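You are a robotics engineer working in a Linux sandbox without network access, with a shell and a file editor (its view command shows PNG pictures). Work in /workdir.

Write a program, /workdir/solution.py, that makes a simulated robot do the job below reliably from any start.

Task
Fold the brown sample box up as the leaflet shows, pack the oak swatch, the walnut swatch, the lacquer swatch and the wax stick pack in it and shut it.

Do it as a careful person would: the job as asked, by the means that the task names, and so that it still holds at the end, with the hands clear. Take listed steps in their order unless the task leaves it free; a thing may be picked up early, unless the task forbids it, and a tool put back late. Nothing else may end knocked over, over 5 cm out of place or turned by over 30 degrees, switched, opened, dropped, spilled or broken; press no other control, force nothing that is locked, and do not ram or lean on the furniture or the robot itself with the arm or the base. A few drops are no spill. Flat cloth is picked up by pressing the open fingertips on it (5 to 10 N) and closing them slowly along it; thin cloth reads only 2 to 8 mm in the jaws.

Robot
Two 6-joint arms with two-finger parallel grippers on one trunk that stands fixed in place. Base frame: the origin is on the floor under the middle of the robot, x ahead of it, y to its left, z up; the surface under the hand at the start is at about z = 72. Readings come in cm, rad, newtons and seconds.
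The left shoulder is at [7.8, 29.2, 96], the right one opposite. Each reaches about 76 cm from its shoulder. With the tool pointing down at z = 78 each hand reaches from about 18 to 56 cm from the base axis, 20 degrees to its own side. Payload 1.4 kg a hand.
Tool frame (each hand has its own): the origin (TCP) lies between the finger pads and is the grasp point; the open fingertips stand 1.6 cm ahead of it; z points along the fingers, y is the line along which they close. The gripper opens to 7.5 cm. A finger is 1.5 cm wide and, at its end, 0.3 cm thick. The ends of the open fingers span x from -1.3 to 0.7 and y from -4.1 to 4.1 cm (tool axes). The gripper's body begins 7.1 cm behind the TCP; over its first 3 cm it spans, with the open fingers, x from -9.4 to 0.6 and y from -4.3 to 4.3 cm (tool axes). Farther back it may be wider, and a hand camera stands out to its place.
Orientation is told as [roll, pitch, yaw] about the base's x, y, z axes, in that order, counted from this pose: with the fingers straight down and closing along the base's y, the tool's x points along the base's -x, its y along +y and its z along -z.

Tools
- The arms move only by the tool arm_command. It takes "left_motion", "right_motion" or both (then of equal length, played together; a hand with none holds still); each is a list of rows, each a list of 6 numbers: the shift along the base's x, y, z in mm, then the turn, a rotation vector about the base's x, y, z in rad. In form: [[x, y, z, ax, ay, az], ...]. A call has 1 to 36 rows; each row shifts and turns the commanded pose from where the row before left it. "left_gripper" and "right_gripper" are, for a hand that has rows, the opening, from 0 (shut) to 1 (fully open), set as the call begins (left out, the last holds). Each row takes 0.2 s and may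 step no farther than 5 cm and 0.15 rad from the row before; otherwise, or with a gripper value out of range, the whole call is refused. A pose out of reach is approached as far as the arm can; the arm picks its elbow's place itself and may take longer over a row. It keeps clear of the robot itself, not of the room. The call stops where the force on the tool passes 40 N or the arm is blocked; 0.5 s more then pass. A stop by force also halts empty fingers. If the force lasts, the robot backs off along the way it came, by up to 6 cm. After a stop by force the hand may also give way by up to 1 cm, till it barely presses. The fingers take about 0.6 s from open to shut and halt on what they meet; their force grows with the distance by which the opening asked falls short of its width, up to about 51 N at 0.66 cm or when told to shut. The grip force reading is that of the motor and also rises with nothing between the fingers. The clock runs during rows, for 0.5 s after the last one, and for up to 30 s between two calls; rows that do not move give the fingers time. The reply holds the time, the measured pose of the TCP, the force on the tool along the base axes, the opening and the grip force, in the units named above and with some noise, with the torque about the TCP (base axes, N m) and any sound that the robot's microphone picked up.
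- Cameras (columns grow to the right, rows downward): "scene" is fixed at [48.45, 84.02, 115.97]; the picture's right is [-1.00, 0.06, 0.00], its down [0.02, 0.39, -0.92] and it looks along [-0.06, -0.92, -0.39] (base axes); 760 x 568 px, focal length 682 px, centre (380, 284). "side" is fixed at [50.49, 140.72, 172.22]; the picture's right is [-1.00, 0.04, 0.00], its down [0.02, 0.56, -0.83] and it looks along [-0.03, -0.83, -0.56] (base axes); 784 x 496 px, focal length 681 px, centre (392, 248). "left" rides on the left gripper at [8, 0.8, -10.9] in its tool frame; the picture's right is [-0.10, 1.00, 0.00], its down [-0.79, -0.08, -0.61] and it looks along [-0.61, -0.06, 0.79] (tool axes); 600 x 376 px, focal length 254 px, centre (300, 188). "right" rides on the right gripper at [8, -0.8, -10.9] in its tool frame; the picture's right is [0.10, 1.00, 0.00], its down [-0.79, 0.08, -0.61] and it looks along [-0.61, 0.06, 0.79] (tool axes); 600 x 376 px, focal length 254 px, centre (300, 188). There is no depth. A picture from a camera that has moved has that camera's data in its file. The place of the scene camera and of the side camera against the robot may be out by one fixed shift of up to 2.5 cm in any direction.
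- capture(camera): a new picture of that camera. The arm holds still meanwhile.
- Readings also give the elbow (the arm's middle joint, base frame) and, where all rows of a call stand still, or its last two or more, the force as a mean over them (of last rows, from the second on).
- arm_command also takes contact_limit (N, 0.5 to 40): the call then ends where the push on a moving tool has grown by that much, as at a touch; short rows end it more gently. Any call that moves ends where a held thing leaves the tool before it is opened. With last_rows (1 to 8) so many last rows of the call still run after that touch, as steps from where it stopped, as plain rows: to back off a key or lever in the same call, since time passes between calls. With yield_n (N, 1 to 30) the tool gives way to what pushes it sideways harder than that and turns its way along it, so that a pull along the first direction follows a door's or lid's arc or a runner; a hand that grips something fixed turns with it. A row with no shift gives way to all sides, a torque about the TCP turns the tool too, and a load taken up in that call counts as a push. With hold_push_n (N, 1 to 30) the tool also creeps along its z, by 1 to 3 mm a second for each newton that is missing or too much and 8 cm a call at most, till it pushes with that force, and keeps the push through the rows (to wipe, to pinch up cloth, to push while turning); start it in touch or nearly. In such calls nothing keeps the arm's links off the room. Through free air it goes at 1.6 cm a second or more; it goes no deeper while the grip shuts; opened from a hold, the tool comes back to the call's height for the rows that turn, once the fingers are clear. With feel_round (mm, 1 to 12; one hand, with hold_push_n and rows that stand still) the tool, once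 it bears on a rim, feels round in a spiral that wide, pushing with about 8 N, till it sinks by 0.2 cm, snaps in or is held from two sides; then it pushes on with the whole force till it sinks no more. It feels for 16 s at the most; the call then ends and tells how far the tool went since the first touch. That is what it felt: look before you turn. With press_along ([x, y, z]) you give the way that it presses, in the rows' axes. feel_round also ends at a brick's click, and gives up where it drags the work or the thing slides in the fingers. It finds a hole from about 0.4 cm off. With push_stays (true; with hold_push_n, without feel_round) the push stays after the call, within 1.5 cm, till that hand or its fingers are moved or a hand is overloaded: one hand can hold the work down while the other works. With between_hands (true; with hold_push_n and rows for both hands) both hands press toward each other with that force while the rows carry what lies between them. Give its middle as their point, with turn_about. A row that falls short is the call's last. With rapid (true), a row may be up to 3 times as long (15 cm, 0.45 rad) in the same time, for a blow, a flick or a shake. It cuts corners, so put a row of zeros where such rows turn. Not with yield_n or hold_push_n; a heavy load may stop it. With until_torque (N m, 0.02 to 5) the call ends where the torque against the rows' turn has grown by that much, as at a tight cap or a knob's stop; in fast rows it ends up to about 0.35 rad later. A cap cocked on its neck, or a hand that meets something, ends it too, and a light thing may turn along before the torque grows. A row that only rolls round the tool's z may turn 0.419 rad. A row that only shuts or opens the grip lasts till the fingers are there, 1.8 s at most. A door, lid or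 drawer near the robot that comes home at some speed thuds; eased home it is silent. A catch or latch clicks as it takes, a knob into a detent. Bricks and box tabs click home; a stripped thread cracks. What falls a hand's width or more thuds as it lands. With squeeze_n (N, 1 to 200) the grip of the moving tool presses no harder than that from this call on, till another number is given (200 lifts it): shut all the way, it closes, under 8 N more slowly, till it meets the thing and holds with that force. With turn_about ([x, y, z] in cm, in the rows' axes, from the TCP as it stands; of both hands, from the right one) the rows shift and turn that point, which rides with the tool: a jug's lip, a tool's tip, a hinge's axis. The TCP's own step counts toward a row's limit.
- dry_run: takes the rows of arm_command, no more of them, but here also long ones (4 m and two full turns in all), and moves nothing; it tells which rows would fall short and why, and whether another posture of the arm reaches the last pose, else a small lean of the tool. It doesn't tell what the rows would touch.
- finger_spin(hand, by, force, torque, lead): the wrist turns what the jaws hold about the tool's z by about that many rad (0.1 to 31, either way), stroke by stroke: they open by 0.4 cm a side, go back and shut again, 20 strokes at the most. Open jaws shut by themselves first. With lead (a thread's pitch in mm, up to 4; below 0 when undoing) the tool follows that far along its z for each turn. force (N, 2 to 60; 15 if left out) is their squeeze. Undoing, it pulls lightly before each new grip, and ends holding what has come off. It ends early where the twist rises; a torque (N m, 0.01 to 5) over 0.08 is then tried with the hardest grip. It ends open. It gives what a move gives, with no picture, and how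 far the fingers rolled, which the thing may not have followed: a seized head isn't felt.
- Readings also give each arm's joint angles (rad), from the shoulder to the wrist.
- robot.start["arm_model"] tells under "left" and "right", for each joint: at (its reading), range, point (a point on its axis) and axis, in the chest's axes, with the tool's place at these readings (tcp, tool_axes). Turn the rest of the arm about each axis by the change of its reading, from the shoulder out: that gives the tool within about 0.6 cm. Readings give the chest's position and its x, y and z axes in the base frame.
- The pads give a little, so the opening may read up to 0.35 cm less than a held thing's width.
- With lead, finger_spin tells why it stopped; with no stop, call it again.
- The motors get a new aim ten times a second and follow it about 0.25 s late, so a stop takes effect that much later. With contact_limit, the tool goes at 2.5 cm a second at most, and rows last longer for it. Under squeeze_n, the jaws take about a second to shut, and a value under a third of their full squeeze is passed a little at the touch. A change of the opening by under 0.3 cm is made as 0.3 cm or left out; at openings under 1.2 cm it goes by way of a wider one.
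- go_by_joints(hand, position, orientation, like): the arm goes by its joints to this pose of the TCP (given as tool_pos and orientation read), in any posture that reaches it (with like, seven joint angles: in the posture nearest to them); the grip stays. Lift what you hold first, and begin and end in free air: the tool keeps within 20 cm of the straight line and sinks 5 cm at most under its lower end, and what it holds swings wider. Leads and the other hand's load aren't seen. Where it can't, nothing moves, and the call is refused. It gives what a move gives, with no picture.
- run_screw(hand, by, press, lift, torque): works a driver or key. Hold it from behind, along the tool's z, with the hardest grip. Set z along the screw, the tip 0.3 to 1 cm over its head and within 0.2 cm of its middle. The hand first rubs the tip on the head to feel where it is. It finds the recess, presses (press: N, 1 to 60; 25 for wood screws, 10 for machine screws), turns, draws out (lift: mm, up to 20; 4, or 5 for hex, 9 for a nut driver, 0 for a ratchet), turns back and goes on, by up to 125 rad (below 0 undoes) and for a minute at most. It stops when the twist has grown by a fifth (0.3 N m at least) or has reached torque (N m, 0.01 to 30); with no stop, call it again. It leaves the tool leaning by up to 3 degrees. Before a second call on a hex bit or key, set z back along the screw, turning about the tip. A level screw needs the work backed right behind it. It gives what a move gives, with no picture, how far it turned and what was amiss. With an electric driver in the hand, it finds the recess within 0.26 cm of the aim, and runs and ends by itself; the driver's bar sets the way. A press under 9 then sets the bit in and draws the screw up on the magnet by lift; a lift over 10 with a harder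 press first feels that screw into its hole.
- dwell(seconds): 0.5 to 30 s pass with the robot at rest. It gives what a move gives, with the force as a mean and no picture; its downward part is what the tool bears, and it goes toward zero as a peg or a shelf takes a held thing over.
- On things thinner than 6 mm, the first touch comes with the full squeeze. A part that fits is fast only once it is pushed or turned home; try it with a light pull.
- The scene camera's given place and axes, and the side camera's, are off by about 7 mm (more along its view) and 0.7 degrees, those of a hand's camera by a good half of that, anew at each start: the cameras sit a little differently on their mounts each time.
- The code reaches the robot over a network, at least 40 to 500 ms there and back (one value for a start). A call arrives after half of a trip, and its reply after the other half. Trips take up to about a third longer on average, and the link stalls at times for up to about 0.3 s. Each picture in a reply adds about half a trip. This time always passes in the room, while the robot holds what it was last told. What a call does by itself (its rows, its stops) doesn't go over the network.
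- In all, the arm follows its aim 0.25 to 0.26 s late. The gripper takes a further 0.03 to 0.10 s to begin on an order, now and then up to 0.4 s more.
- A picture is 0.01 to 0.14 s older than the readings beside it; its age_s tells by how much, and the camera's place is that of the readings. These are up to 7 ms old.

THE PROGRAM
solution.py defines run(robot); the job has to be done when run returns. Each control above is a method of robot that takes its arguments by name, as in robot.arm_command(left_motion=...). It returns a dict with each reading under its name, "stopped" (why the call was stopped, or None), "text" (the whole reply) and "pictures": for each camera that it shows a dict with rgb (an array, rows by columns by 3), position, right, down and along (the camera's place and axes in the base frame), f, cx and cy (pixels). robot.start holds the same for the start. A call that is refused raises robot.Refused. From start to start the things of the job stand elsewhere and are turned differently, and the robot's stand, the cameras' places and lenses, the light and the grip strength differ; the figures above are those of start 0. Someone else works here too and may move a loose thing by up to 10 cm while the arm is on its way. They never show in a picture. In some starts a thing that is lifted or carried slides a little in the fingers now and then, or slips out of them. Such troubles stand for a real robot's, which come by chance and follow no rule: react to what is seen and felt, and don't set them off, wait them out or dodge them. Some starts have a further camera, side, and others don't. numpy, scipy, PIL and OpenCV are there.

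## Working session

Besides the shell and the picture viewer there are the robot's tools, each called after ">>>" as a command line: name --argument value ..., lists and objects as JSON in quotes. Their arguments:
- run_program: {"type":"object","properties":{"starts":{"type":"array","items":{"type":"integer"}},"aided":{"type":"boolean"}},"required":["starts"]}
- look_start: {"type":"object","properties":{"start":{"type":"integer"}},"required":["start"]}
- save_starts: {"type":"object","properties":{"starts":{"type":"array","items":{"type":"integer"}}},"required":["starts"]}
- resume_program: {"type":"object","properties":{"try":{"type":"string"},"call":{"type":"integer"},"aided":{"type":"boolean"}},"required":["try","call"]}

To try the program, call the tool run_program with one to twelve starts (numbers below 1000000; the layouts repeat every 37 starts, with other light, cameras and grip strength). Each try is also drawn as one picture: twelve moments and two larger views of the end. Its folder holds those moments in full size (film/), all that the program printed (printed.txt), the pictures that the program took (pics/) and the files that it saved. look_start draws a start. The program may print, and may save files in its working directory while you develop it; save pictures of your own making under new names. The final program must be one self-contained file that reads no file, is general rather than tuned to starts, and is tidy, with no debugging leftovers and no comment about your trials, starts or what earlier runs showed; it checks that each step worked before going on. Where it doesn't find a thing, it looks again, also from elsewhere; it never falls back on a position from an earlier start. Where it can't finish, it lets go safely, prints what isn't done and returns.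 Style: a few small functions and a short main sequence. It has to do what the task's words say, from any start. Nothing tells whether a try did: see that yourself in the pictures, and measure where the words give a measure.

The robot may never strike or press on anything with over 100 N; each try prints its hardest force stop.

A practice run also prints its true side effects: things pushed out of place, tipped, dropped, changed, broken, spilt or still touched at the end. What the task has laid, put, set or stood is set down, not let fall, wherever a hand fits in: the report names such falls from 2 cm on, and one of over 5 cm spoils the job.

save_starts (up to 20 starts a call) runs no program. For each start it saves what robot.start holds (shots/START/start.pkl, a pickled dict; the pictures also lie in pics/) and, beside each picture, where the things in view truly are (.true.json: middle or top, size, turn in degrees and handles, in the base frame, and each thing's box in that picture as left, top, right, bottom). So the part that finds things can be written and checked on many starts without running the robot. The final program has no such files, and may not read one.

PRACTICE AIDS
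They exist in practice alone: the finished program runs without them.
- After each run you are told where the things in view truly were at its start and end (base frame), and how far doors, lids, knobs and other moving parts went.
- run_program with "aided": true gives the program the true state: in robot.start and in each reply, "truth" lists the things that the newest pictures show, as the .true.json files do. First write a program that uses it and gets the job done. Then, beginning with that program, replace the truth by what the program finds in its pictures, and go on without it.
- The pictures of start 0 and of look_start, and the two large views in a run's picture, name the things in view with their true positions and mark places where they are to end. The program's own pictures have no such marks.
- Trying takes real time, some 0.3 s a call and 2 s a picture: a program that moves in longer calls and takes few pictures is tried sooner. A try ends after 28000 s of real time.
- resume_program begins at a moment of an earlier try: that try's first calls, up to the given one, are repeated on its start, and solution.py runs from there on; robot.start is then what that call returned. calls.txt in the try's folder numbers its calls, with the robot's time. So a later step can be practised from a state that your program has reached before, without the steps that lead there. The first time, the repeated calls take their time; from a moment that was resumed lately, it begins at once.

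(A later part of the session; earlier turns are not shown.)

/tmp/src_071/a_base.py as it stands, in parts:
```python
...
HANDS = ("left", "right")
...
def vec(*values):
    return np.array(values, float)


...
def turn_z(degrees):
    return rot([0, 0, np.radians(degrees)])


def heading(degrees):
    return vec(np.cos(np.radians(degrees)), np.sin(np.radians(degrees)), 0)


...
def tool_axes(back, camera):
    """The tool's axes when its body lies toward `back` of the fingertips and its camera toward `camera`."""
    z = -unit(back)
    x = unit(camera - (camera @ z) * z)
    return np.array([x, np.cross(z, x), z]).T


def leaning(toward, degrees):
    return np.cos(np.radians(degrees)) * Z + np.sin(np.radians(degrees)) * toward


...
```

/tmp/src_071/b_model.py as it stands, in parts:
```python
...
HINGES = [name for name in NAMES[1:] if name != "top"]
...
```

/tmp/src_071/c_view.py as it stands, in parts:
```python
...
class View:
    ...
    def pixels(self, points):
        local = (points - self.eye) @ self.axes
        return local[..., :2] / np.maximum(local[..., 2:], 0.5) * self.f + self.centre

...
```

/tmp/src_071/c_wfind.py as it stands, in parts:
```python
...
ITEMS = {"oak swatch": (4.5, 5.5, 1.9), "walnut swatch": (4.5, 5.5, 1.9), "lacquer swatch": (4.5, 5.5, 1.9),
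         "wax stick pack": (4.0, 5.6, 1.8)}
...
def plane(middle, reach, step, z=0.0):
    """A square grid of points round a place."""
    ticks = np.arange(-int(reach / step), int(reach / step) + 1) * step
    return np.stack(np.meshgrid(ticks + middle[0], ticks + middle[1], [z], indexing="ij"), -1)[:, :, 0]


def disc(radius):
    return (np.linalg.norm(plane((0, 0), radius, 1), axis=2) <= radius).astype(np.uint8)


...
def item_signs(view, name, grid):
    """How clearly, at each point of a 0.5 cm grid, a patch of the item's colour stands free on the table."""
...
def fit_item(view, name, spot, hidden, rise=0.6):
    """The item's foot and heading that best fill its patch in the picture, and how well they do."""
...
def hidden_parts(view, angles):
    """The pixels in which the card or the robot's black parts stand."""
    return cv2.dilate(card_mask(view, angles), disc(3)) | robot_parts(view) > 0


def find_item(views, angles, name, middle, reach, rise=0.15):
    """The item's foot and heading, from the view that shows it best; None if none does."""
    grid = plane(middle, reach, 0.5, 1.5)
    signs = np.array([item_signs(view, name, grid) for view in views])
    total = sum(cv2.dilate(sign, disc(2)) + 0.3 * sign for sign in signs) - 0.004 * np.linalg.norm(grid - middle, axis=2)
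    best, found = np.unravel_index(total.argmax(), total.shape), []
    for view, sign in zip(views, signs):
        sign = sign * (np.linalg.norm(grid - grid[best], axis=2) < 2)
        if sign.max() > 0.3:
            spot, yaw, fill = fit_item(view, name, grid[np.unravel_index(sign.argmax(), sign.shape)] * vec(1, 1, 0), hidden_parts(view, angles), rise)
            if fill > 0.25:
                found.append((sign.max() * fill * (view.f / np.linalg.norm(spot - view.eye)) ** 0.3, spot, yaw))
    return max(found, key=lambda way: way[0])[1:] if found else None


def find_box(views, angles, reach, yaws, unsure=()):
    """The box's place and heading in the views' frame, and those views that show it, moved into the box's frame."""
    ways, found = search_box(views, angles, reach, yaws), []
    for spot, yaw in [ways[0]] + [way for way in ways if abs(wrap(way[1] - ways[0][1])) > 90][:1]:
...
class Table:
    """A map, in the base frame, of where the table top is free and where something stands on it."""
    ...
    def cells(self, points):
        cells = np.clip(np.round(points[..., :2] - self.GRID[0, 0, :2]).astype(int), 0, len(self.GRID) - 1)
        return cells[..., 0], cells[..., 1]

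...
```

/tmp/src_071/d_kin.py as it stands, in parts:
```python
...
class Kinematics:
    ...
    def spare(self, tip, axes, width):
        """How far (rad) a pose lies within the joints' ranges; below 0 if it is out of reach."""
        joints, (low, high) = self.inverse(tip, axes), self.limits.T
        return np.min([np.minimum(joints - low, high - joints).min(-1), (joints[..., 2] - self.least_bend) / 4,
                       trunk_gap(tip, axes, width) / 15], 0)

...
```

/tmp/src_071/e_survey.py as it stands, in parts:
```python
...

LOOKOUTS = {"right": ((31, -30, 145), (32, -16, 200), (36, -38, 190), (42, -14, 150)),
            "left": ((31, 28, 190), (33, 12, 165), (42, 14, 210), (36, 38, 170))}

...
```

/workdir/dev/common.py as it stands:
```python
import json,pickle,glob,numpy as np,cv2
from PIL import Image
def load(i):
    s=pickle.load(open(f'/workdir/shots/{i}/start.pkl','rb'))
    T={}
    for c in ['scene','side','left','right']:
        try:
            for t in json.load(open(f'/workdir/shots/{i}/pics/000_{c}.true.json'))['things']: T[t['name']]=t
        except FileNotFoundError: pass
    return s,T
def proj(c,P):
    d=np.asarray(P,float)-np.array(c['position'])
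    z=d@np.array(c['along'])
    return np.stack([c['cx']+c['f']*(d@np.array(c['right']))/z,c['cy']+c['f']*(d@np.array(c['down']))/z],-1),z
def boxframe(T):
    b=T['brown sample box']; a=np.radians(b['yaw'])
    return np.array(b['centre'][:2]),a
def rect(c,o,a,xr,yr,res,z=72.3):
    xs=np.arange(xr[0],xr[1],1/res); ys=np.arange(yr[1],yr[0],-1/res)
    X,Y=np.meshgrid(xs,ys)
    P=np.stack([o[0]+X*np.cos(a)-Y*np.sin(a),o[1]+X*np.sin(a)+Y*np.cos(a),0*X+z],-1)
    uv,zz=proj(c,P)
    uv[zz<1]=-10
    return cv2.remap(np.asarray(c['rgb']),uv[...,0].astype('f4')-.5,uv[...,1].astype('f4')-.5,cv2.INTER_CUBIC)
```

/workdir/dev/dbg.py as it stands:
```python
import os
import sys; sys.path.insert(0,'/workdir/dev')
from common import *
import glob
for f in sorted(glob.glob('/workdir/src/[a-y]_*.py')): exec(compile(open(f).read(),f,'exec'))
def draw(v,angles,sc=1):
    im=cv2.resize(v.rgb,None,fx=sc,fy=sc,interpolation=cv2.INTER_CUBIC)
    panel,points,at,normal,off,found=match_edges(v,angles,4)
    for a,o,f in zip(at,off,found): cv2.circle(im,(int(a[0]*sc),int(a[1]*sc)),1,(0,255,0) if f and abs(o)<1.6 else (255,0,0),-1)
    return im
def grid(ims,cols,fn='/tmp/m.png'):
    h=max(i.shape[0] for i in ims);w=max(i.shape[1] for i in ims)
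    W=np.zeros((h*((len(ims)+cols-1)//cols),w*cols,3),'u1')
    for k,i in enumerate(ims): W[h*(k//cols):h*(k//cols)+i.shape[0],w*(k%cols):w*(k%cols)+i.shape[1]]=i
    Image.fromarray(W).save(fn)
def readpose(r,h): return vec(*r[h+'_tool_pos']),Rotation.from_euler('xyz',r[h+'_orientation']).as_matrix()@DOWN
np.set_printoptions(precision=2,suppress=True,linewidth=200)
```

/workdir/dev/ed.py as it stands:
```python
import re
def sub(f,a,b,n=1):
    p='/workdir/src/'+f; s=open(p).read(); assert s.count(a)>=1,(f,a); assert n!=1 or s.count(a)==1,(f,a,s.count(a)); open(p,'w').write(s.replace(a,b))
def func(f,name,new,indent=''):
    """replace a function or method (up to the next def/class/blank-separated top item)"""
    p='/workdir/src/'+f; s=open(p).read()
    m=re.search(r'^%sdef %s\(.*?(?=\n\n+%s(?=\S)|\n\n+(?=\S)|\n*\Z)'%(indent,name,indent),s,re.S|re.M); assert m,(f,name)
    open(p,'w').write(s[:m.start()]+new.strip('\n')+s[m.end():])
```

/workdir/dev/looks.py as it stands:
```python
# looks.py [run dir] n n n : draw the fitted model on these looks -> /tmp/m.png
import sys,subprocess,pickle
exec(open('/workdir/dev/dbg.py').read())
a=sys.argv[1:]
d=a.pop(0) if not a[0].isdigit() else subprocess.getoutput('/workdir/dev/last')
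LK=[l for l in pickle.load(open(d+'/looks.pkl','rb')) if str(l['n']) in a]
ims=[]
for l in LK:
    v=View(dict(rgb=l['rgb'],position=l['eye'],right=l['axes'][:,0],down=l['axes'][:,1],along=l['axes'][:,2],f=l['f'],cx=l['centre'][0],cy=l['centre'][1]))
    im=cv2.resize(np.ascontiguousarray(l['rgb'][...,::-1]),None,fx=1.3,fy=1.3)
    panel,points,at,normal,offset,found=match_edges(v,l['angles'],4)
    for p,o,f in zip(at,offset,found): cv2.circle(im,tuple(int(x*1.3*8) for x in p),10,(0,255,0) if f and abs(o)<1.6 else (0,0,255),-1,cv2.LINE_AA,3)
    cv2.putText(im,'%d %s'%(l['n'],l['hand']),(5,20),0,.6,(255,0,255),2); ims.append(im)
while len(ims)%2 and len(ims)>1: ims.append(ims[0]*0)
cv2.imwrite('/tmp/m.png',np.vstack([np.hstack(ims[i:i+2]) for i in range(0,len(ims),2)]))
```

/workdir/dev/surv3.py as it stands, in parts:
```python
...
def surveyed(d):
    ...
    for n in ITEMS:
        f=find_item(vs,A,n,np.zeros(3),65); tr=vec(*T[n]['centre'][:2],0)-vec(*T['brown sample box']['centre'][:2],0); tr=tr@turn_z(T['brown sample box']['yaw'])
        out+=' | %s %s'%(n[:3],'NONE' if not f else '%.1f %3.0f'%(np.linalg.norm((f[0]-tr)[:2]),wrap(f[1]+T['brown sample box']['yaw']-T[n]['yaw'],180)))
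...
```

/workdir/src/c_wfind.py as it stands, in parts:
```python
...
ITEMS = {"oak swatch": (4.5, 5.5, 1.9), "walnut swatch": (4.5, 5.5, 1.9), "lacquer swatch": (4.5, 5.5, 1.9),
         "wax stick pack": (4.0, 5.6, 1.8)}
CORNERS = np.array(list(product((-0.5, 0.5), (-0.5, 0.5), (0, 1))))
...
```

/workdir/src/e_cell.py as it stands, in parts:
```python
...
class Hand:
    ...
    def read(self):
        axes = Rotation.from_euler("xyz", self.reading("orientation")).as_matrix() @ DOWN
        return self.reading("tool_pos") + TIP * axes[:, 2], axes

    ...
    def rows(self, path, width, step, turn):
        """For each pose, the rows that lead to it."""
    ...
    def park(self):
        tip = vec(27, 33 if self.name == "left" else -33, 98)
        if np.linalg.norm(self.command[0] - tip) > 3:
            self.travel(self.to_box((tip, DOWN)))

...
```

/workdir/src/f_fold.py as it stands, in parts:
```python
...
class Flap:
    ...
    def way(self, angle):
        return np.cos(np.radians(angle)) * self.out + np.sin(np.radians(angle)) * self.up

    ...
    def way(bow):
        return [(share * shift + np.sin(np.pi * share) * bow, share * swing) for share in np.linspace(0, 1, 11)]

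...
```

```bash
cd /workdir; cat > dev/cands.py <<'E'
import sys
a=sys.argv[1:]; exec(open('/workdir/dev/surv3.py').read().split("if __name__")[0])
for r in a:
    d='/workdir/runs/'+r; o,t,vs=surveyed(d); A=dict.fromkeys(HINGES,0.); S,T=load(int(r.split('start')[1])%37); grid=plane((0,0),65,.5,1.5)
    for n in ITEMS:
        tr=vec(*T[n]['centre'][:2],0)-vec(*T['brown sample box']['centre'][:2],0); tr=tr@turn_z(T['brown sample box']['yaw'])
        signs=np.array([item_signs(v,n,grid) for v in vs]); total=sum(cv2.dilate(s,disc(2))+.3*s for s in signs); out=''; rows=[]
        for k in range(3):
            best=np.unravel_index(total.argmax(),total.shape); dist=np.linalg.norm(grid-grid[best],axis=2); fs=[]
            for v,s in zip(vs,signs):
                s=s*(dist<2)
                if s.max()>.3:
                    sp,yw,fill=fit_item(v,n,grid[np.unravel_index(s.argmax(),s.shape)]*vec(1,1,0),hidden_parts(v,A),.15); fs.append('%.1f/%.1f'%(s.max(),fill))
            ok=np.linalg.norm((grid[best]-tr)[:2])<3
            rows.append((ok,total[best],fs)); total=total*(dist>7)
        if not rows[0][0] or rows[1][1]>0.55*rows[0][1]: print(r,n[:3],*['[%s %.1f %s]'%('T' if ok else 'f',tt,' '.join(fs)) for ok,tt,fs in rows],flush=True)
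E
export OMP_NUM_THREADS=1; (python3 dev/cands.py 071_start{0,3,4,6,10,12,14,17,22,26,29,34} > /tmp/c1.txt & python3 dev/cands.py 070_start{0,10,12,22,29,6} 054_start{15,21,24,28,32,8} > /tmp/c2.txt 2>&1; wait); cat /tmp/c1.txt /tmp/c2.txt
```

```text
071_start0 oak [T 4.3 0.9/0.8 0.9/0.8 0.7/0.7 0.8/0.8] [f 2.7 0.5/0.0 0.4/0.0 0.4/0.0 0.4/0.0 0.4/0.0] [f 2.4 0.5/0.0 0.5/0.0 0.5/0.0 0.5/0.0]
071_start3 oak [T 3.3 0.9/0.7 0.8/0.8 0.7/0.9] [f 2.7 0.5/0.0 0.5/0.0 0.5/0.0 0.4/0.0 0.3/0.0] [f 2.5 0.4/0.0 0.5/0.0 0.3/0.0 0.5/0.0 0.4/0.0]
071_start3 wax [T 2.9 0.7/0.7 0.7/0.6 0.8/1.0] [f 2.7 0.5/1.0 0.4/1.0 0.5/1.0 0.4/1.0 0.5/1.0] [f 2.3 0.4/1.0 0.4/1.0 0.4/1.0 0.4/1.0 0.3/1.0]
071_start4 oak [T 3.1 0.8/0.7 0.4/0.3 0.5/0.3 0.7/0.9] [f 2.5 0.5/0.0 0.4/0.0 0.5/0.0 0.5/0.0] [f 2.4 0.5/0.0 0.5/0.0 0.5/0.0 0.4/0.0]
071_start4 wax [T 3.4 0.9/0.8 0.9/0.8 0.8/1.0] [f 2.2 0.4/1.0 0.4/1.0 0.4/1.0 0.3/0.7 0.3/1.0] [f 2.2 0.4/1.0 0.3/1.0 0.4/1.0 0.3/1.0 0.3/1.0]
071_start6 oak [T 4.6 1.0/0.8 1.0/0.8 1.0/0.8 0.7/0.8] [f 2.7 0.5/0.0 0.5/0.0 0.5/0.0 0.4/0.0 0.4/0.0] [f 2.3 0.4/0.0 0.4/0.0 0.4/0.0 0.4/0.0]
071_start10 wax [T 4.3 0.8/0.6 0.8/0.4 0.8/0.8 1.0/1.0] [f 2.4 0.4/1.0 0.4/1.0 0.4/1.0 0.4/1.0 0.4/1.0] [f 2.3 0.4/0.9 0.4/1.0 0.3/1.0 0.4/1.0 0.4/1.0]
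071_start12 oak [f 2.6 0.4/0.0 0.5/0.0 0.4/0.0 0.4/0.0 0.4/0.0] [f 2.5 0.5/0.0 0.5/0.0 0.4/0.0 0.5/0.0] [f 2.3 0.5/0.0 0.5/0.0 0.5/0.0 0.4/0.0]
071_start12 wax [T 2.6 0.4/0.6 0.7/0.8 0.9/1.0] [f 2.6 0.5/1.0 0.3/1.0 0.4/1.0 0.3/1.0 0.5/1.0] [f 2.5 0.9/1.0 1.0/1.0]
071_start14 oak [T 4.0 0.9/0.8 0.9/0.8 0.6/0.3 0.7/0.8] [f 2.2 0.5/0.0 0.5/0.0 0.5/0.0 0.4/0.0] [f 2.2 0.5/0.0 0.4/0.0 0.4/0.0 0.4/0.0]
071_start17 oak [T 3.6 1.0/0.7 1.0/0.7 0.8/0.8] [f 2.5 0.4/0.0 0.5/0.0 0.4/0.0 0.4/0.0 0.4/0.0] [f 2.3 0.5/0.0 0.5/0.0 0.5/0.0 0.5/0.0]
071_start26 oak [T 4.0 0.9/0.8 0.9/0.8 0.6/0.8 0.8/0.8] [f 2.6 0.5/0.0 0.5/0.0 0.5/0.0 0.5/0.0 0.3/0.0] [f 2.4 0.4/0.0 0.4/0.0 0.4/0.0 0.4/0.0 0.3/0.0]
071_start29 oak [T 5.0 0.8/0.8 0.6/0.6 0.9/0.8 0.9/0.8 0.7/0.9] [f 2.9 0.5/0.0 0.5/0.0 0.5/0.0 0.5/0.0 0.5/0.0] [f 2.4 0.5/0.0 0.5/0.0 0.5/0.0 0.5/0.0]
071_start29 wax [T 4.7 1.0/0.8 0.9/0.8 1.0/0.8 0.8/0.9] [f 2.6 0.5/1.0 0.4/1.0 0.5/1.0 0.4/1.0 0.3/1.0] [f 2.4 0.9/1.0 1.0/1.0]
071_start34 oak [T 3.3 0.9/0.7 0.8/0.7 0.8/0.8] [f 2.4 0.5/0.0 0.5/0.0 0.5/0.0 0.4/0.0] [f 2.3 0.5/0.0 0.5/0.0 0.5/0.0 0.4/0.0]
071_start34 wal [T 2.1 0.5/0.0 0.9/0.7] [f 1.6 ] [f 1.5 0.5/1.0 0.4/0.2]
070_start0 oak [T 4.2 0.9/0.8 0.9/0.8 0.7/0.7 0.8/0.8] [f 2.7 0.4/0.0 0.4/0.0 0.4/0.0 0.4/0.0 0.4/0.0] [f 2.4 0.5/0.0 0.5/0.0 0.5/0.0 0.5/0.0]
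070_start10 wal [T 2.5 0.6/0.2 0.6/0.0 0.7/0.8] [f 1.5 ] [f 1.4 0.3/0.7 0.5/0.9]
070_start10 wax [T 3.2 0.8/0.4 0.9/0.8 1.0/1.0] [f 2.4 0.4/1.0 0.4/1.0 0.4/1.0 0.4/1.0 0.4/1.0] [f 2.2 0.4/1.0 0.4/1.0 0.3/1.0 0.4/1.0 0.4/1.0]
070_start12 oak [T 3.0 0.7/0.7 0.7/0.7 0.8/0.8] [f 2.6 0.4/0.0 0.5/0.0 0.4/0.0 0.4/0.0 0.4/0.0] [f 2.4 0.5/0.0 0.5/0.0 0.4/0.0 0.5/0.0]
070_start12 wax [T 3.4 1.0/0.9 0.7/0.7 0.9/1.0] [f 2.6 0.5/1.0 0.3/1.0 0.4/1.0 0.3/1.0 0.5/1.0] [f 2.5 0.9/1.0 1.0/1.0]
070_start29 oak [T 5.0 0.8/0.8 0.6/0.6 0.9/0.8 0.9/0.8 0.7/0.9] [f 2.9 0.5/0.0 0.5/0.0 0.5/0.0 0.5/0.0 0.5/0.0] [f 2.4 0.5/0.0 0.5/0.0 0.5/0.0 0.4/0.0]
070_start29 wax [T 4.7 1.0/0.9 0.9/0.8 1.0/0.9 0.8/0.9] [f 2.6 0.5/1.0 0.4/1.0 0.5/1.0 0.4/1.0 0.3/1.0] [f 2.6 1.0/1.0 1.0/1.0]
070_start6 oak [T 4.6 1.0/0.8 1.0/0.8 1.0/0.8 0.7/0.8] [f 2.7 0.5/0.0 0.5/0.0 0.5/0.0 0.4/0.0 0.4/0.0] [f 2.3 0.4/0.0 0.4/0.0 0.4/0.0 0.4/0.0 0.3/0.0]
054_start15 oak [T 2.2 1.0/0.7 0.8/0.9] [f 1.5 0.5/0.0 0.5/0.0 0.3/0.0] [f 1.2 0.5/0.0 0.3/0.0]
054_start15 wal [T 1.9 0.7/0.3 0.8/0.8] [f 1.2 0.4/1.0 0.6/0.8] [f 1.0 0.7/0.9]
054_start15 wax [T 1.7 0.6/0.7 0.8/1.0] [f 1.6 0.5/1.0 0.4/1.0 0.4/1.0] [f 1.3 0.3/1.0 0.3/1.0 0.3/1.0]
054_start21 oak [T 2.2 0.9/0.8 0.8/0.9] [f 1.8 0.5/0.0 0.5/0.0 0.5/0.0] [f 1.5 0.5/0.0 0.5/0.0 0.4/0.0]
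054_start21 wax [T 2.2 0.8/0.9 0.8/1.0] [f 1.8 0.5/1.0 0.4/1.0 0.5/1.0] [f 1.6 0.7/1.0 0.6/1.0]
054_start24 oak [T 2.1 1.0/0.8 0.6/0.8] [f 1.8 0.5/0.0 0.5/0.0 0.5/0.0] [f 1.5 0.4/0.0 0.4/0.0 0.4/0.0]
054_start28 oak [T 2.1 0.9/0.6 0.7/0.8] [f 1.7 0.4/0.0 0.5/0.0 0.5/0.0] [f 1.3 0.4/0.0 0.4/0.0 0.3/0.0]
054_start28 wax [T 2.3 0.8/0.7 1.0/0.9] [f 1.8 0.5/1.0 0.9/1.0] [f 1.6 0.5/1.0 0.3/1.0 0.5/1.0]
054_start32 oak [T 2.9 0.8/0.8 0.7/0.7 0.8/0.8] [f 1.7 0.5/0.0 0.5/0.0 0.5/0.0] [f 1.5 0.4/0.0 0.4/0.0 0.4/0.0]
054_start32 wax [T 2.3 1.0/0.9 0.8/0.9] [f 1.7 0.5/0.2 0.5/0.4 0.3/0.7] [f 1.6 0.5/1.0 0.4/1.0 0.4/1.0]
```

```bash
cd /workdir; cat > /tmp/t.py <<'E'
import sys
exec(open('/workdir/dev/surv3.py').read().split("if __name__")[0]); ims=[]
for r in ('071_start12','071_start29','054_start28','054_start21','071_start3'):
    d='/workdir/runs/'+r; o,t,vs=surveyed(d); grid=plane((0,0),65,.5,1.5); n='wax stick pack'
    signs=np.array([item_signs(v,n,grid) for v in vs]); total=sum(cv2.dilate(s,disc(2))+.3*s for s in signs)
    for k in range(3):
        best=np.unravel_index(total.argmax(),total.shape); dist=np.linalg.norm(grid-grid[best],axis=2); total=total*(dist>7)
        v=vs[np.argmax([(s*(dist<2)).max() for s in signs])]; x,y=v.pixels(grid[best]).astype(int)
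        im=cv2.copyMakeBorder(v.rgb,60,60,60,60,0)[y:y+120,x:x+120].copy(); im=cv2.resize(im,None,fx=2,fy=2); cv2.putText(im,'%s %s'%(r[-2:],(grid[best]@t.T+o)[:2].round()),(2,14),0,.5,(255,0,0),2); ims.append(im)
grid_=globals()['grid']
W=np.vstack([np.hstack(ims[k::3]) for k in range(3)]); Image.fromarray(W).save('/tmp/m.png')
E
python3 /tmp/t.py
```

```text
(no output)
```

View /tmp/m.png

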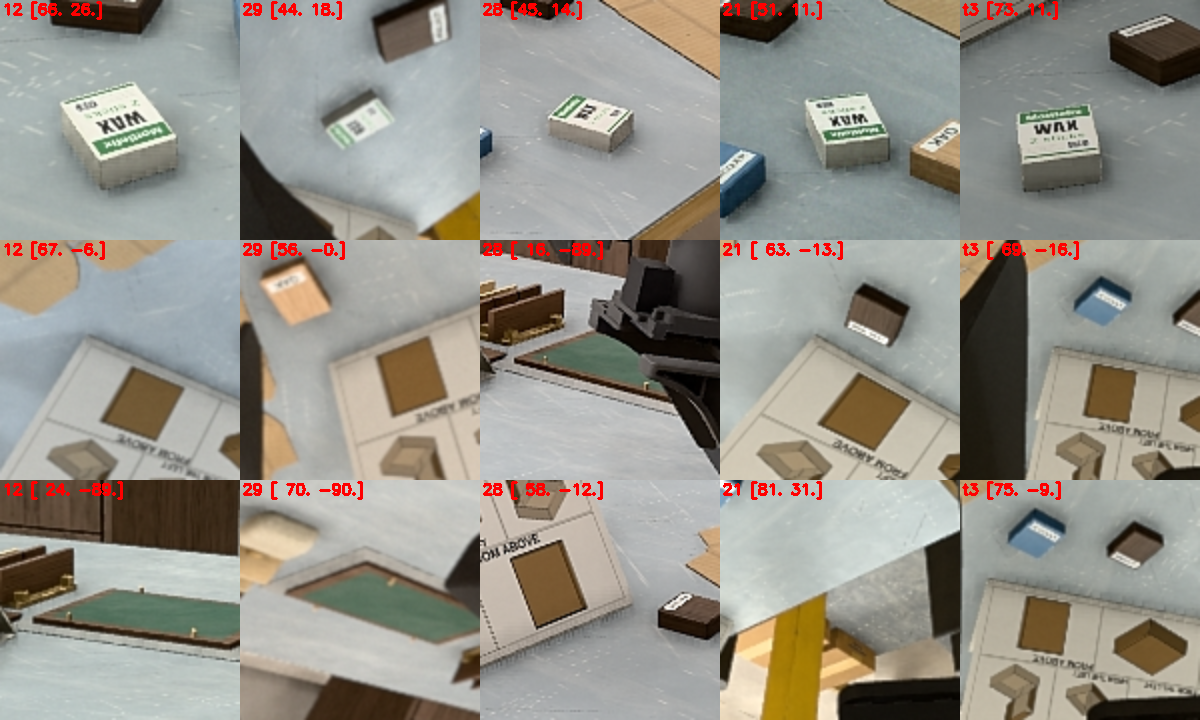

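```bash
cd /workdir; python3 - <<'E'
exec(open('/workdir/dev/ed.py').read())
func('c_wfind.py','find_item','''
def find_item(views, angles, name, middle, reach, rise=0.15):
    """The item's foot and heading, from the view that shows it best; None if none does. A wide search asks for more proof."""
    grid = plane(middle, reach, 0.5, 1.5)
    away = np.linalg.norm(grid - middle, axis=2)
    signs = np.array([item_signs(view, name, grid) for view in views]) * (away < reach + 2)
    total = sum(cv2.dilate(sign, disc(2)) + 0.3 * sign for sign in signs ** 4) * (1 - away / (3 * reach))
    for _ in range(3):
        apart, found = np.linalg.norm(grid - grid[np.unravel_index(total.argmax(), total.shape)], axis=2), []
        total, near = total * (apart > 6), signs * (apart < 2)
        for view, sign in zip(views, near):
            if sign.max() > 0.3 and near.max() > 0.55 * (reach > 20):
                spot, yaw, fill = fit_item(view, name, grid[np.unravel_index(sign.argmax(), sign.shape)] * vec(1, 1, 0), hidden_parts(view, angles), rise)
                if fill > 0.25:
                    found.append((sign.max() * fill * (view.f / np.linalg.norm(spot - view.eye)) ** 0.3, spot, yaw))
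        if found:
            return max(found, key=lambda way: way[0])[1:]
''')
sub('e_survey.py','''LOOKOUTS = {"right": ((31, -30, 145), (32, -16, 200), (36, -38, 190), (42, -14, 150)),
            "left": ((31, 28, 190), (33, 12, 165), (42, 14, 210), (36, 38, 170))}''','''LOOKOUTS = {"right": ((31, -30, 145), (32, -16, 200), (36, -38, 190), (35, -14, 130)),
            "left": ((31, 28, 190), (33, 12, 165), (35, 14, 230), (36, 38, 140))}''')
sub('e_cell.py','tip = vec(27, 33 if self.name == "left" else -33, 98)','tip = vec(23, 40 if self.name == "left" else -40, 99)')
E
export OMP_NUM_THREADS=1; (python3 dev/surv3.py 071_start{0,3,4,6,10,12,14,17,22,26,29,34} > /tmp/c1.txt & python3 dev/surv3.py 070_start{0,10,12,22,29,6} 054_start{15,21,24,28,32,8} > /tmp/c2.txt 2>&1; wait); cat /tmp/c1.txt /tmp/c2.txt
python3 - <<'E'
exec(open('/workdir/dev/dbg.py').read())
S,T=load(0)
K={h:Kinematics(S,h) for h in HANDS}
for h in HANDS:
    for x,y,t in LOOKOUTS[h]:
        print(h,x,y,t,K[h].spare(vec(x,y,102),tool_axes(leaning(heading(t),8),heading(t)),7.5).round(2))
tb=pickle.load(open('/workdir/dev/tables.pkl','rb'))
E
```

```text
071_start0 5  | oak 0.4  -0 | wal 0.7   1 | lac 0.5   1 | wax 0.4  -1
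071_start3 5  | oak 0.5  -0 | wal 0.5  -1 | lac 0.3  -2 | wax 0.6   2
071_start4 5  | oak 1.2  -0 | wal 1.2  -0 | lac 0.9   0 | wax 1.3   5
071_start6 5  | oak 0.3  -0 | wal 0.6   3 | lac 0.1   1 | wax 0.0   1
071_start10 5  | oak 0.4  -0 | wal 0.8   1 | lac 0.6   1 | wax 0.8   1
071_start12 5  | oak 0.7   1 | wal 0.7   1 | lac 0.5  -1 | wax 0.7   1
071_start14 5  | oak 0.1   0 | wal 0.9  -2 | lac 0.8  -0 | wax 0.3   0
071_start17 5  | oak 0.6   1 | wal 0.6   1 | lac 0.8   0 | wax 0.7   2
071_start22 5  | oak 0.6  -1 | wal 0.7  -1 | lac 0.5  -3 | wax 0.5   3
071_start26 5  | oak 0.1  -0 | wal 0.8   3 | lac 0.2   0 | wax 0.8   0
071_start29 5  | oak 0.1   1 | wal 0.4   1 | lac 0.2   1 | wax 0.4  -1
071_start34 5  | oak 0.5   2 | wal 0.8   3 | lac 0.2   3 | wax 0.7  -0
070_start0 5  | oak 0.4  -0 | wal 0.7   1 | lac 0.5   1 | wax 0.4  -1
070_start10 5  | oak 0.4  -0 | wal 0.8   1 | lac 0.6   0 | wax 0.8   1
070_start12 5  | oak 0.7   1 | wal 0.7   1 | lac 0.6  -1 | wax 0.7   1
070_start22 5  | oak 0.6  -1 | wal 0.7  -1 | lac 0.5  -3 | wax 0.5   2
070_start29 5  | oak 0.1   0 | wal 0.4   1 | lac 0.2   1 | wax 0.3  -2
070_start6 5  | oak 0.3   0 | wal 0.6   3 | lac 0.1   1 | wax 0.0   1
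054_start15 3  | oak 0.6  -0 | wal 0.9  -1 | lac 0.1   2 | wax 0.6   2
054_start21 3  | oak 0.5  -0 | wal 0.2  -1 | lac 0.6  -0 | wax 0.6   3
054_start24 3  | oak 0.2   1 | wal 0.2  -3 | lac 0.5  -1 | wax 0.3   2
054_start28 3  | oak 0.6   2 | wal 0.2  -1 | lac 0.6  -2 | wax 0.5  -1
054_start32 3  | oak 0.3  -0 | wal 0.2  -2 | lac 0.8   5 | wax 0.5   1
054_start8 3  | oak 1.2  -0 | wal 1.6  -4 | lac 0.2   6 | wax 0.2   1
left 31 28 190 0.12
left 33 12 165 0.08
left 35 14 230 -0.02
left 36 38 140 0.05
right 31 -30 145 0.1
right 32 -16 200 0.11
right 36 -38 190 0.09
right 35 -14 130 -0.02
```

```bash
cd /workdir; python3 - <<'E'
exec(open('/workdir/dev/ed.py').read())
sub('e_survey.py','(35, -14, 130)','(32, -14, 132)'); sub('e_survey.py','(35, 14, 230)','(32, 14, 228)')
exec(open('/workdir/dev/dbg.py').read())
S,T=load(0)
K={h:Kinematics(S,h) for h in HANDS}
print([K[h].spare(vec(x,y,102),tool_axes(leaning(heading(t),8),heading(t)),7.5).round(2) for h in HANDS for x,y,t in LOOKOUTS[h]])
tb=pickle.load(open('/workdir/dev/tables.pkl','rb')); t=Table()
for p in ((27,33),(23,40),(33,40),(23,-40),(33,-40),(27,-33)):
    print(p,np.array([tb[s][1][t.cells(vec(*p))] for s in range(37)]).round().astype(int).min())
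E
W=170 dev/part 071_start14 520 700 | grep -v felt | sed -n 1,70p
```

```text
[np.float64(0.12), np.float64(0.08), np.float64(-0.0), np.float64(0.05), np.float64(0.1), np.float64(0.11), np.float64(0.09), np.float64(-0.0)]
(27, 33) 5
(23, 40) 8
(33, 40) 2
(23, -40) 6
(33, -40) 13
(27, -33) 4
  rolled 520 r tip [-0.0,24.7,1.6] w 0.21 g 55 F [1,1,3] tuck=131 boxerr [0.2,-1.4] 0.8
  held 521 r tip [-0.1,24.6,1.6] w 0.21 g 55 F [-1,0,3] tuck=131 boxerr [0.2,-1.4] 0.8
look 525 r 0.89 off [-0.0,-0.4,-0.3] [2.0,-2.1,-1.6] boxerr [-0.5,-0.4] 0.0 tuck 78/78
--- pinch wingR right 1.5 1 10
look 527 r 0.74 off [-0.1,-0.5,0.0] [2.6,-1.9,-1.6] boxerr [-0.3,-0.4] 0.2
  shut 536 r tip [10.9,20.5,-0.3] w 4.83 g 13 F [-1,1,26]  boxerr [-0.2,-0.4] -0.8
  rolled 537 r tip [9.2,20.8,1.8] w 3.46 g 22 F [3,1,28] wingR=42 boxerr [-0.3,-0.5] 0.2
look 540 r 0.78 off [-0.1,-0.5,0.0] [2.3,-1.9,-1.6] boxerr [-0.3,-0.7] -0.2 wingR 17/17
--- pinch wingR right 1.5 1 10
look 542 r 0.74 off [-0.1,-0.5,0.0] [2.4,-2.0,-1.6] boxerr [-0.3,-0.6] -0.2
  shut 550 r tip [10.4,20.6,-0.1] w 4.94 g 13 F [0,1,23] wingR=17 boxerr [-0.0,-0.5] -0.2
  rolled 551 r tip [9.3,21.0,1.7] w 3.36 g 17 F [5,1,27] wingR=62 boxerr [-0.2,-0.6] -0.2
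look 554 r 0.8 off [-0.1,-0.5,-0.0] [2.5,-1.8,-1.6] boxerr [-0.3,-0.7] 0.0 wingR 32/29
--- roll wingR 135.62 right 4 -30 1
look 556 r 0.91 off [-0.1,-0.5,-0.1] [2.9,-1.9,-1.6] boxerr [0.4,-0.9] 1.7 wingR 31/29
  around 562 r tip [9.5,23.6,1.3] w 3.04 g 0 F [0,1,0] wingR=29 boxerr [0.4,-0.9] 1.7
  gripped 563 r tip [8.5,23.9,2.1] w 0.21 g 55 F [0,0,7] wingR=53 boxerr [-0.2,-0.9] 3.7
  rolled 566 r tip [4.9,23.8,2.8] w 0.21 g 55 F [-1,-2,5] wingR=130 boxerr [-1.0,-0.3] 0.7
  held 567 r tip [4.9,23.8,2.8] w 0.21 g 55 F [-2,-1,7] wingR=130 boxerr [-1.0,-0.3] -0.3
look 571 r 0.92 off [-0.1,-0.5,-0.3] [2.7,-0.8,-1.6] boxerr [-0.0,-0.7] 0.1 wingR 78/78
--- press wingR right 174.02 1.5 1
look 573 r 0.74 off [-0.0,-0.4,-0.1] [2.4,-2.0,-1.6] boxerr [-0.3,-0.7] -0.2 wingR 77/78
  route 580 r tip [6.6,21.0,0.4] w 7.43 g 0 F [3,-2,15] wingR=78 boxerr [-0.3,-0.7] -0.2
  route 581 r tip [5.4,20.9,1.4] w 5.94 g 0 F [5,-1,25] wingR=98 boxerr [-0.2,-0.7] -0.2
  route 582 r tip [5.0,20.8,1.4] w 5.33 g 0 F [4,-2,25] wingR=108 boxerr [-0.2,-0.7] -0.2
  route 583 r tip [4.7,20.9,1.3] w 4.77 g 0 F [4,-1,26] wingR=118 boxerr [-0.2,-0.7] -0.2
  route 584 r tip [4.5,20.9,1.2] w 4.09 g 0 F [4,-1,26] wingR=133 boxerr [-0.2,-0.7] -0.2
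  route 585 r tip [4.3,20.9,1.0] w 3.53 g 0 F [0,0,26] wingR=145 boxerr [-0.2,-0.7] -0.2
  route 586 r tip [4.2,20.8,0.7] w 2.96 g 0 F [0,-1,25] wingR=160 boxerr [-0.2,-0.7] -0.2
  route 587 r tip [4.2,20.9,0.3] w 2.67 g 0 F [-2,-1,22] wingR=172 boxerr [-0.2,-0.7] -0.2
  held 588 r tip [4.2,20.9,0.3] w 2.69 g 2 F [0,0,23] wingR=172 boxerr [-0.2,-0.7] -0.2
  route 589 r tip [4.0,20.9,1.1] w 3.57 g 0 F [3,-1,13] wingR=150 boxerr [-0.3,-0.7] -0.2
  route 590 r tip [4.5,21.0,1.5] w 4.83 g 0 F [2,-1,13] wingR=123 boxerr [-0.3,-0.7] -0.2
  route 591 r tip [5.1,21.0,1.5] w 5.98 g 0 F [-1,-1,13] wingR=104 boxerr [-0.3,-0.7] -0.2
look 593 r 0.74 off [-0.0,-0.4,-0.2] [2.6,-2.3,-1.6] boxerr [-0.3,-0.6] -0.3 wingR 99/104
--- arrange plan_raise (34, -17) -150
--- steer sideR right 11 3 0 -1 to (34, -17) -150 room 11.03
look 595 r 0.82 off [0.0,-0.4,-0.1] [2.6,-1.5,-1.6] boxerr [-0.4,-0.5] -0.7
  around 599 r tip [8.5,3.0,3.2] w 2.98 g 0 F [-1,0,1] sideR=90 boxerr [-0.4,-0.5] -0.7
  gripped 600 r tip [8.5,3.0,3.2] w 0.21 g 56 F [1,0,2] sideR=92 boxerr [-0.4,-0.6] 0.3
  steered 603 r tip [8.5,2.8,3.3] w 0.21 g 55 F [2,0,3] sideR=92 boxerr [-0.4,-1.2] 4.4
look 606 r 0.83 off [0.0,-0.4,-0.3] [3.1,-2.2,-1.6] boxerr [-0.5,-0.3] -0.2
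--- raise right wingL 1.5 -15 1 -42 [0.0,-1.0,0.3] 30 35 -45
look 609 l 0.74 off [0.2,0.7,-1.4] [2.1,1.6,3.2] boxerr [-0.9,-0.4] -0.4
  holding 613 l tip [0.5,-1.8,-0.1] w 0.0 g 24 F [1,0,18]  boxerr [-0.9,-0.4] -0.4
look 615 r 0.81 off [-0.3,-0.6,-0.5] [3.2,-1.9,-1.6] boxerr [-0.4,-0.5] -0.7 wingL 71/72
  around 618 r tip [-9.1,20.9,2.6] w 3.02 g 0 F [-3,0,-1] wingL=72 boxerr [-0.4,-0.5] -0.7
  gripped 619 r tip [-8.6,21.0,2.2] w 0.29 g 10 F [1,-1,0] wingL=73 boxerr [-0.4,-0.5] -0.7
  route 620 r tip [-8.7,20.3,4.3] w 0.32 g 12 F [-2,0,-3] lid=-2 wingL=75 boxerr [-0.4,-0.5] -0.7
  route 621 r tip [-9.1,18.2,7.4] w 0.42 g 18 F [-4,2,-6] lid=3 wingL=78 boxerr [-0.5,-0.6] 0.3
  route 622 r tip [-9.4,15.3,10.4] w 0.46 g 20 F [-5,1,-4] lid=-3 wingL=79 boxerr [-0.6,-0.6] 1.3
  route 623 r tip [-9.5,11.7,12.1] w 0.57 g 18 F [-1,2,-3] back=59 lid=-3 wingL=82 boxerr [-0.7,-0.7] 1.3
  route 624 r tip [-9.5,7.9,12.9] w 0.61 g 20 F [2,4,-2] back=76 lid=-4 wingL=82 boxerr [-0.7,-0.7] 1.3
  held 625 r tip [-9.5,7.8,12.9] w 0.61 g 20 F [1,2,-3] back=76 lid=-4 wingL=82 boxerr [-0.7,-0.8] 1.3
look 629 r 0.46 off [-0.3,-0.6,-0.5] [3.2,-1.9,-1.6] boxerr [-0.7,-0.8] 1.3 back 45/76 lid 2/0
!!! FAILED 629 raise_lid the box is not where it should be
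  hazards left 6
TXT 636 left hand out of reach, approached as far as the arm can: row 7 (row 7: the arm would meet the other arm; short by 1.0 cm and 0.017 rad)
  hazards left 4
TXT 637 left hand out of reach, approached as far as the arm can: row 1 (row 1: the arm would meet the other arm; short by 4.4 cm and 0.122 rad)
  hazards left 4
TXT 638 left hand out of reach, approached as far as the arm can: row 1 (row 1: the arm would meet the other arm; short by 4.3 cm and 0.122 rad)
--- arrange plan_raise (34, -9) -120
--- steer sideR right 11 3 0 -1 to (34, -9) -120 room 5.83
  hazards left 4
TXT 639 left hand out of reach, approached as far as the arm can: row 1 (row 1: the arm would meet the other arm; short by 4.3 cm and 0.087 rad)
  hazards left 4
TXT 640 left hand out of reach, approached as far as the arm can: row 1 (row 1: the arm would meet the other arm; short by 4.3 cm and 0.087 rad)
  hazards left 4
TXT 641 left hand out of reach, approached as far as the arm can: row 1 (row 1: the arm would meet the other arm; short by 4.2 cm and 0.087 rad)
```

```bash
cd /workdir; python3 dev/looks.py runs/071_start14 629 615; grep -n -e 'wingL' runs/071_start14/log.txt | grep -v -e route -e shut | cut -c1-140 | sed -n 1,24p; W=150 dev/part 071_start17 560 700 | grep -v -e felt -e sight | awk '/--- raise/{f=1} f' | head -24
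```

```text
220:--- pinch wingL right -0.5 1 10
226:look 396 r 0.86 off [0.0,-0.6,-0.1] [2.0,-2.0,-1.5] boxerr [0.4,-0.8] -0.8 wingL 6/0
227:--- pinch wingL right -0.5 1 10
232:  rolled 407 r tip [-6.6,19.0,0.8] w 2.16 g 0 F [-4,0,14] wingL=20 boxerr [0.5,-0.9] -0.7
233:look 410 r 0.84 off [-0.0,-0.5,-0.1] [1.8,-2.3,-1.5] boxerr [0.3,-0.8] -0.4 wingL 25/20
234:--- roll wingL 146.9 right -0.5 0 1
235:look 412 r 0.81 off [0.0,-0.6,-0.3] [1.1,-2.5,-1.5] boxerr [-0.2,-0.9] -1.0 wingL 22/20
238:  around 418 r tip [-9.6,19.1,0.9] w 3.02 g 0 F [-1,-1,0] wingL=20 boxerr [-0.1,-0.8] -2.0
239:  gripped 419 r tip [-8.7,19.4,2.2] w 0.23 g 55 F [3,1,5] wingL=49 boxerr [1.5,-0.5] -2.0
240:  rolled 422 r tip [-5.9,18.9,1.8] w 0.21 g 55 F [0,1,5] wingL=148 boxerr [0.7,-0.2] 2.0
241:  held 423 r tip [-6.0,19.0,1.8] w 0.21 g 55 F [1,0,5] wingL=148 boxerr [0.7,-0.2] 2.0
242:look 427 r 0.77 off [0.0,-0.5,-0.3] [2.4,-1.7,-1.6] boxerr [0.5,-0.7] -0.4 wingL 89/88
344:--- raise right wingL 1.5 -15 1 -42 [0.0,-1.0,0.3] 30 35 -45
348:look 615 r 0.81 off [-0.3,-0.6,-0.5] [3.2,-1.9,-1.6] boxerr [-0.4,-0.5] -0.7 wingL 71/72
350:  around 618 r tip [-9.1,20.9,2.6] w 3.02 g 0 F [-3,0,-1] wingL=72 boxerr [-0.4,-0.5] -0.7
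351:  gripped 619 r tip [-8.6,21.0,2.2] w 0.29 g 10 F [1,-1,0] wingL=73 boxerr [-0.4,-0.5] -0.7
357:  held 625 r tip [-9.5,7.8,12.9] w 0.61 g 20 F [1,2,-3] back=76 lid=-4 wingL=82 boxerr [-0.7,-0.8] 1.3
432:END sideR=89 back=76 front=89 fearR=90 top=86 sideL=90 inner=179 wingR=104 fearL=90 tuck=78 wingL=79
```

View /tmp/m.png

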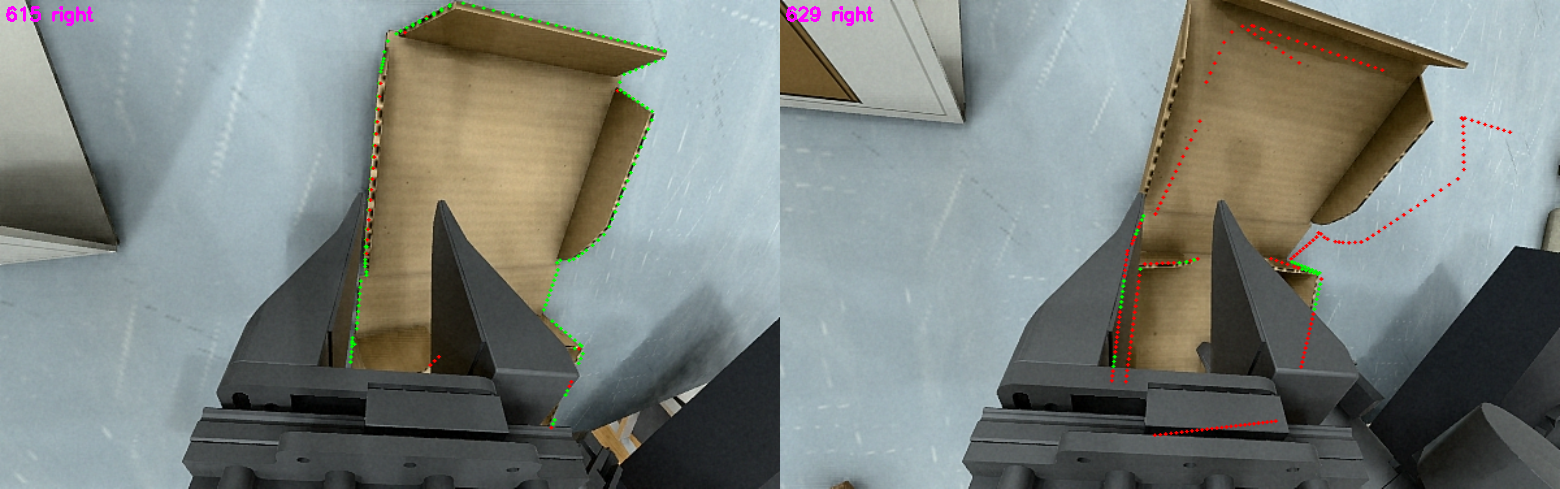

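```bash
cd /workdir; cat > dev/tl.py <<'E'
# tl.py RUN_startK hinge... : when true hinge angles changed
import sys,pickle,re
d='/workdir/runs/'+sys.argv[1]; C=pickle.load(open(d+'/cps.pkl','rb')); steps=[]; cur=None
for l in open(d+'/log.txt'):
    if l.startswith('---'): cur=' '.join(l.split()[1:3])
    m=re.match(r'look (\d+)',l)
    if m and cur: steps.append((int(m[1])-2,cur)); cur=None
for name in sys.argv[2:]:
    last=0; o=[]
    for n in sorted(k for k in C if isinstance(k,int)):
        t=pickle.loads(C[n])['truth'].get(name)
        if t and abs(t['now']-last)>4: last=t['now']; o.append((([s for k,s in steps if k<=n] or ['-'])[-1],'%d:%.0f'%(n,last)))
    out='';p=None
    for s,x in o: out+=(' ['+s+']' if s!=p else '')+' '+x; p=s
    print(name,out)
E
python3 dev/tl.py 071_start14 wingL;  python3 dev/tl.py 071_start17 back lid wingL wingR; python3 dev/tl.py 071_start22 back lid bearR; python3 dev/tl.py 071_start26 back lid tuck wingL wingR;  grep -A16 -e '--- raise' runs/071_start17/log.txt | grep -v -e trim -e felt| cut -c1-140
```

```text
wingL  [pinch wingL] 407:20 [roll wingL] 419:49 420:83 421:116 422:148 424:94 425:88 [pinch tuck] 451:83 481:78 507:69 [raise right] 620:75 622:79
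back  [raise right] 734:18
lid  [raise right] 725:12 726:31 727:52 728:72 729:48 730:34
wingL  [pinch wingL] 553:20 [roll wingL] 583:48 584:78 585:104 586:134 588:85 589:80 [press wingL] 599:100 600:108 601:117 602:128 603:141 604:156 605:169 607:142 608:117 609:102 [raise right] 727:96 729:105
wingR  [pinch wingR] 665:45 666:21 [roll wingR] 680:44 681:74 682:102 683:134 685:88 686:80 [press wingR] 695:100 696:109 697:119 698:130 699:144 700:156 701:170 703:142 704:117 705:102
back 
lid  [raise right] 875:7 876:19 877:31 878:48 879:64 881:47 882:31 923:25 924:36 925:52 926:61 927:69 929:58 930:33 [shut 30] 1056:46 1057:54 1058:33 1129:46 1130:60 1131:73 1132:84 1133:95 1136:100 1144:87 1147:68 1154:56
bearR  [press sideR] 64:-7 67:-0 84:-8 87:-1 103:-7 106:-2 168:-6 171:-0 [roll sideR] 187:-14 188:-39 189:-20 [roll bearR] 218:-13 219:32 220:66 221:32 [shut 30] 1137:43 1144:32
back  [raise right] 769:62 770:76 774:35 [shut 24] 924:90 935:54
lid  [raise right] 772:4 773:-0 [shut 24] 919:4 924:13 925:22 926:36 927:55 931:68 932:81 935:52
tuck  [pinch tuck] 676:49 677:45 678:28 [roll tuck] 692:59 693:85 694:108 695:131 697:82 [shut 24] 931:97 932:66 933:51 934:46 935:64
wingL  [pinch wingL] 517:15 [roll wingL] 541:24 542:31 543:13 [pinch wingL] 593:52 594:31 [roll wingL] 604:57 605:87 606:113 607:139 609:88 610:83 [press wingL] 644:103 645:113 646:123 647:134 648:145 649:156 650:169 652:144 653:121 654:103
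wingR  [pinch wingR] 709:44 710:21 [roll wingR] 723:44 724:76 725:103 726:130 728:84 729:77 [press wingR] 739:97 740:106 741:116 742:127 743:140 744:154 745:169 747:140 748:114 749:101
--- raise right wingL 1.5 15 1 -35 [4.0,-1.0,0.3] 26 0 -45
look 710 l 0.73 off [-0.2,-0.4,-0.1] [-2.6,-1.7,-1.1] boxerr [0.6,0.4] -0.3
  holding 715 l tip [4.5,-1.5,0.2] w 0.0 g 30 F [1,-1,20]  boxerr [0.6,0.4] -0.3
look 717 r 0.86 off [0.1,0.2,-0.4] [3.3,1.9,-3.5] boxerr [0.7,0.4] 0.3 wingL 102/101
  around 722 r tip [-7.8,21.1,2.8] w 3.01 g 0 F [-1,0,1] wingL=101 boxerr [0.7,0.4] 0.3
  gripped 723 r tip [-7.7,21.1,2.5] w 0.24 g 18 F [1,0,1] wingL=102 boxerr [0.7,0.4] 0.3
  route 724 r tip [-7.8,20.3,5.0] w 0.26 g 18 F [-4,1,-4] wingL=102 boxerr [0.7,0.4] 0.3
  route 725 r tip [-7.5,18.6,8.0] w 0.27 g 20 F [-2,3,-6] lid=12 wingL=100 boxerr [0.9,0.6] -0.7
  route 726 r tip [-7.3,15.7,10.5] w 0.33 g 18 F [-1,3,-5] lid=31 wingL=99 boxerr [0.9,0.6] -0.7 tilt 2
  route 727 r tip [-6.9,11.9,12.1] w 0.32 g 17 F [0,4,-4] lid=52 wingL=96 boxerr [0.9,0.6] -0.7 tilt 4
  route 728 r tip [-6.9,7.8,12.0] w 0.3 g 17 F [1,5,-3] lid=72 wingL=95 boxerr [0.8,0.5] 0.3 tilt 6
  held 729 r tip [-7.2,6.9,12.2] w 0.46 g 17 F [-1,1,-2] lid=48 wingL=105 boxerr [0.8,0.4] 0.3
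look 733 r 0.79 off [0.2,0.2,-1.0] [1.3,1.4,-3.5] boxerr [1.0,0.5] 1.2 back 37/0 lid 14/34
--- carry oak swatch left 270 30 1 0 [-3.2,3.3,0.3] -360 3
  sight 737 oak swatch [1.2,0.8,-0.2] 1.36
```

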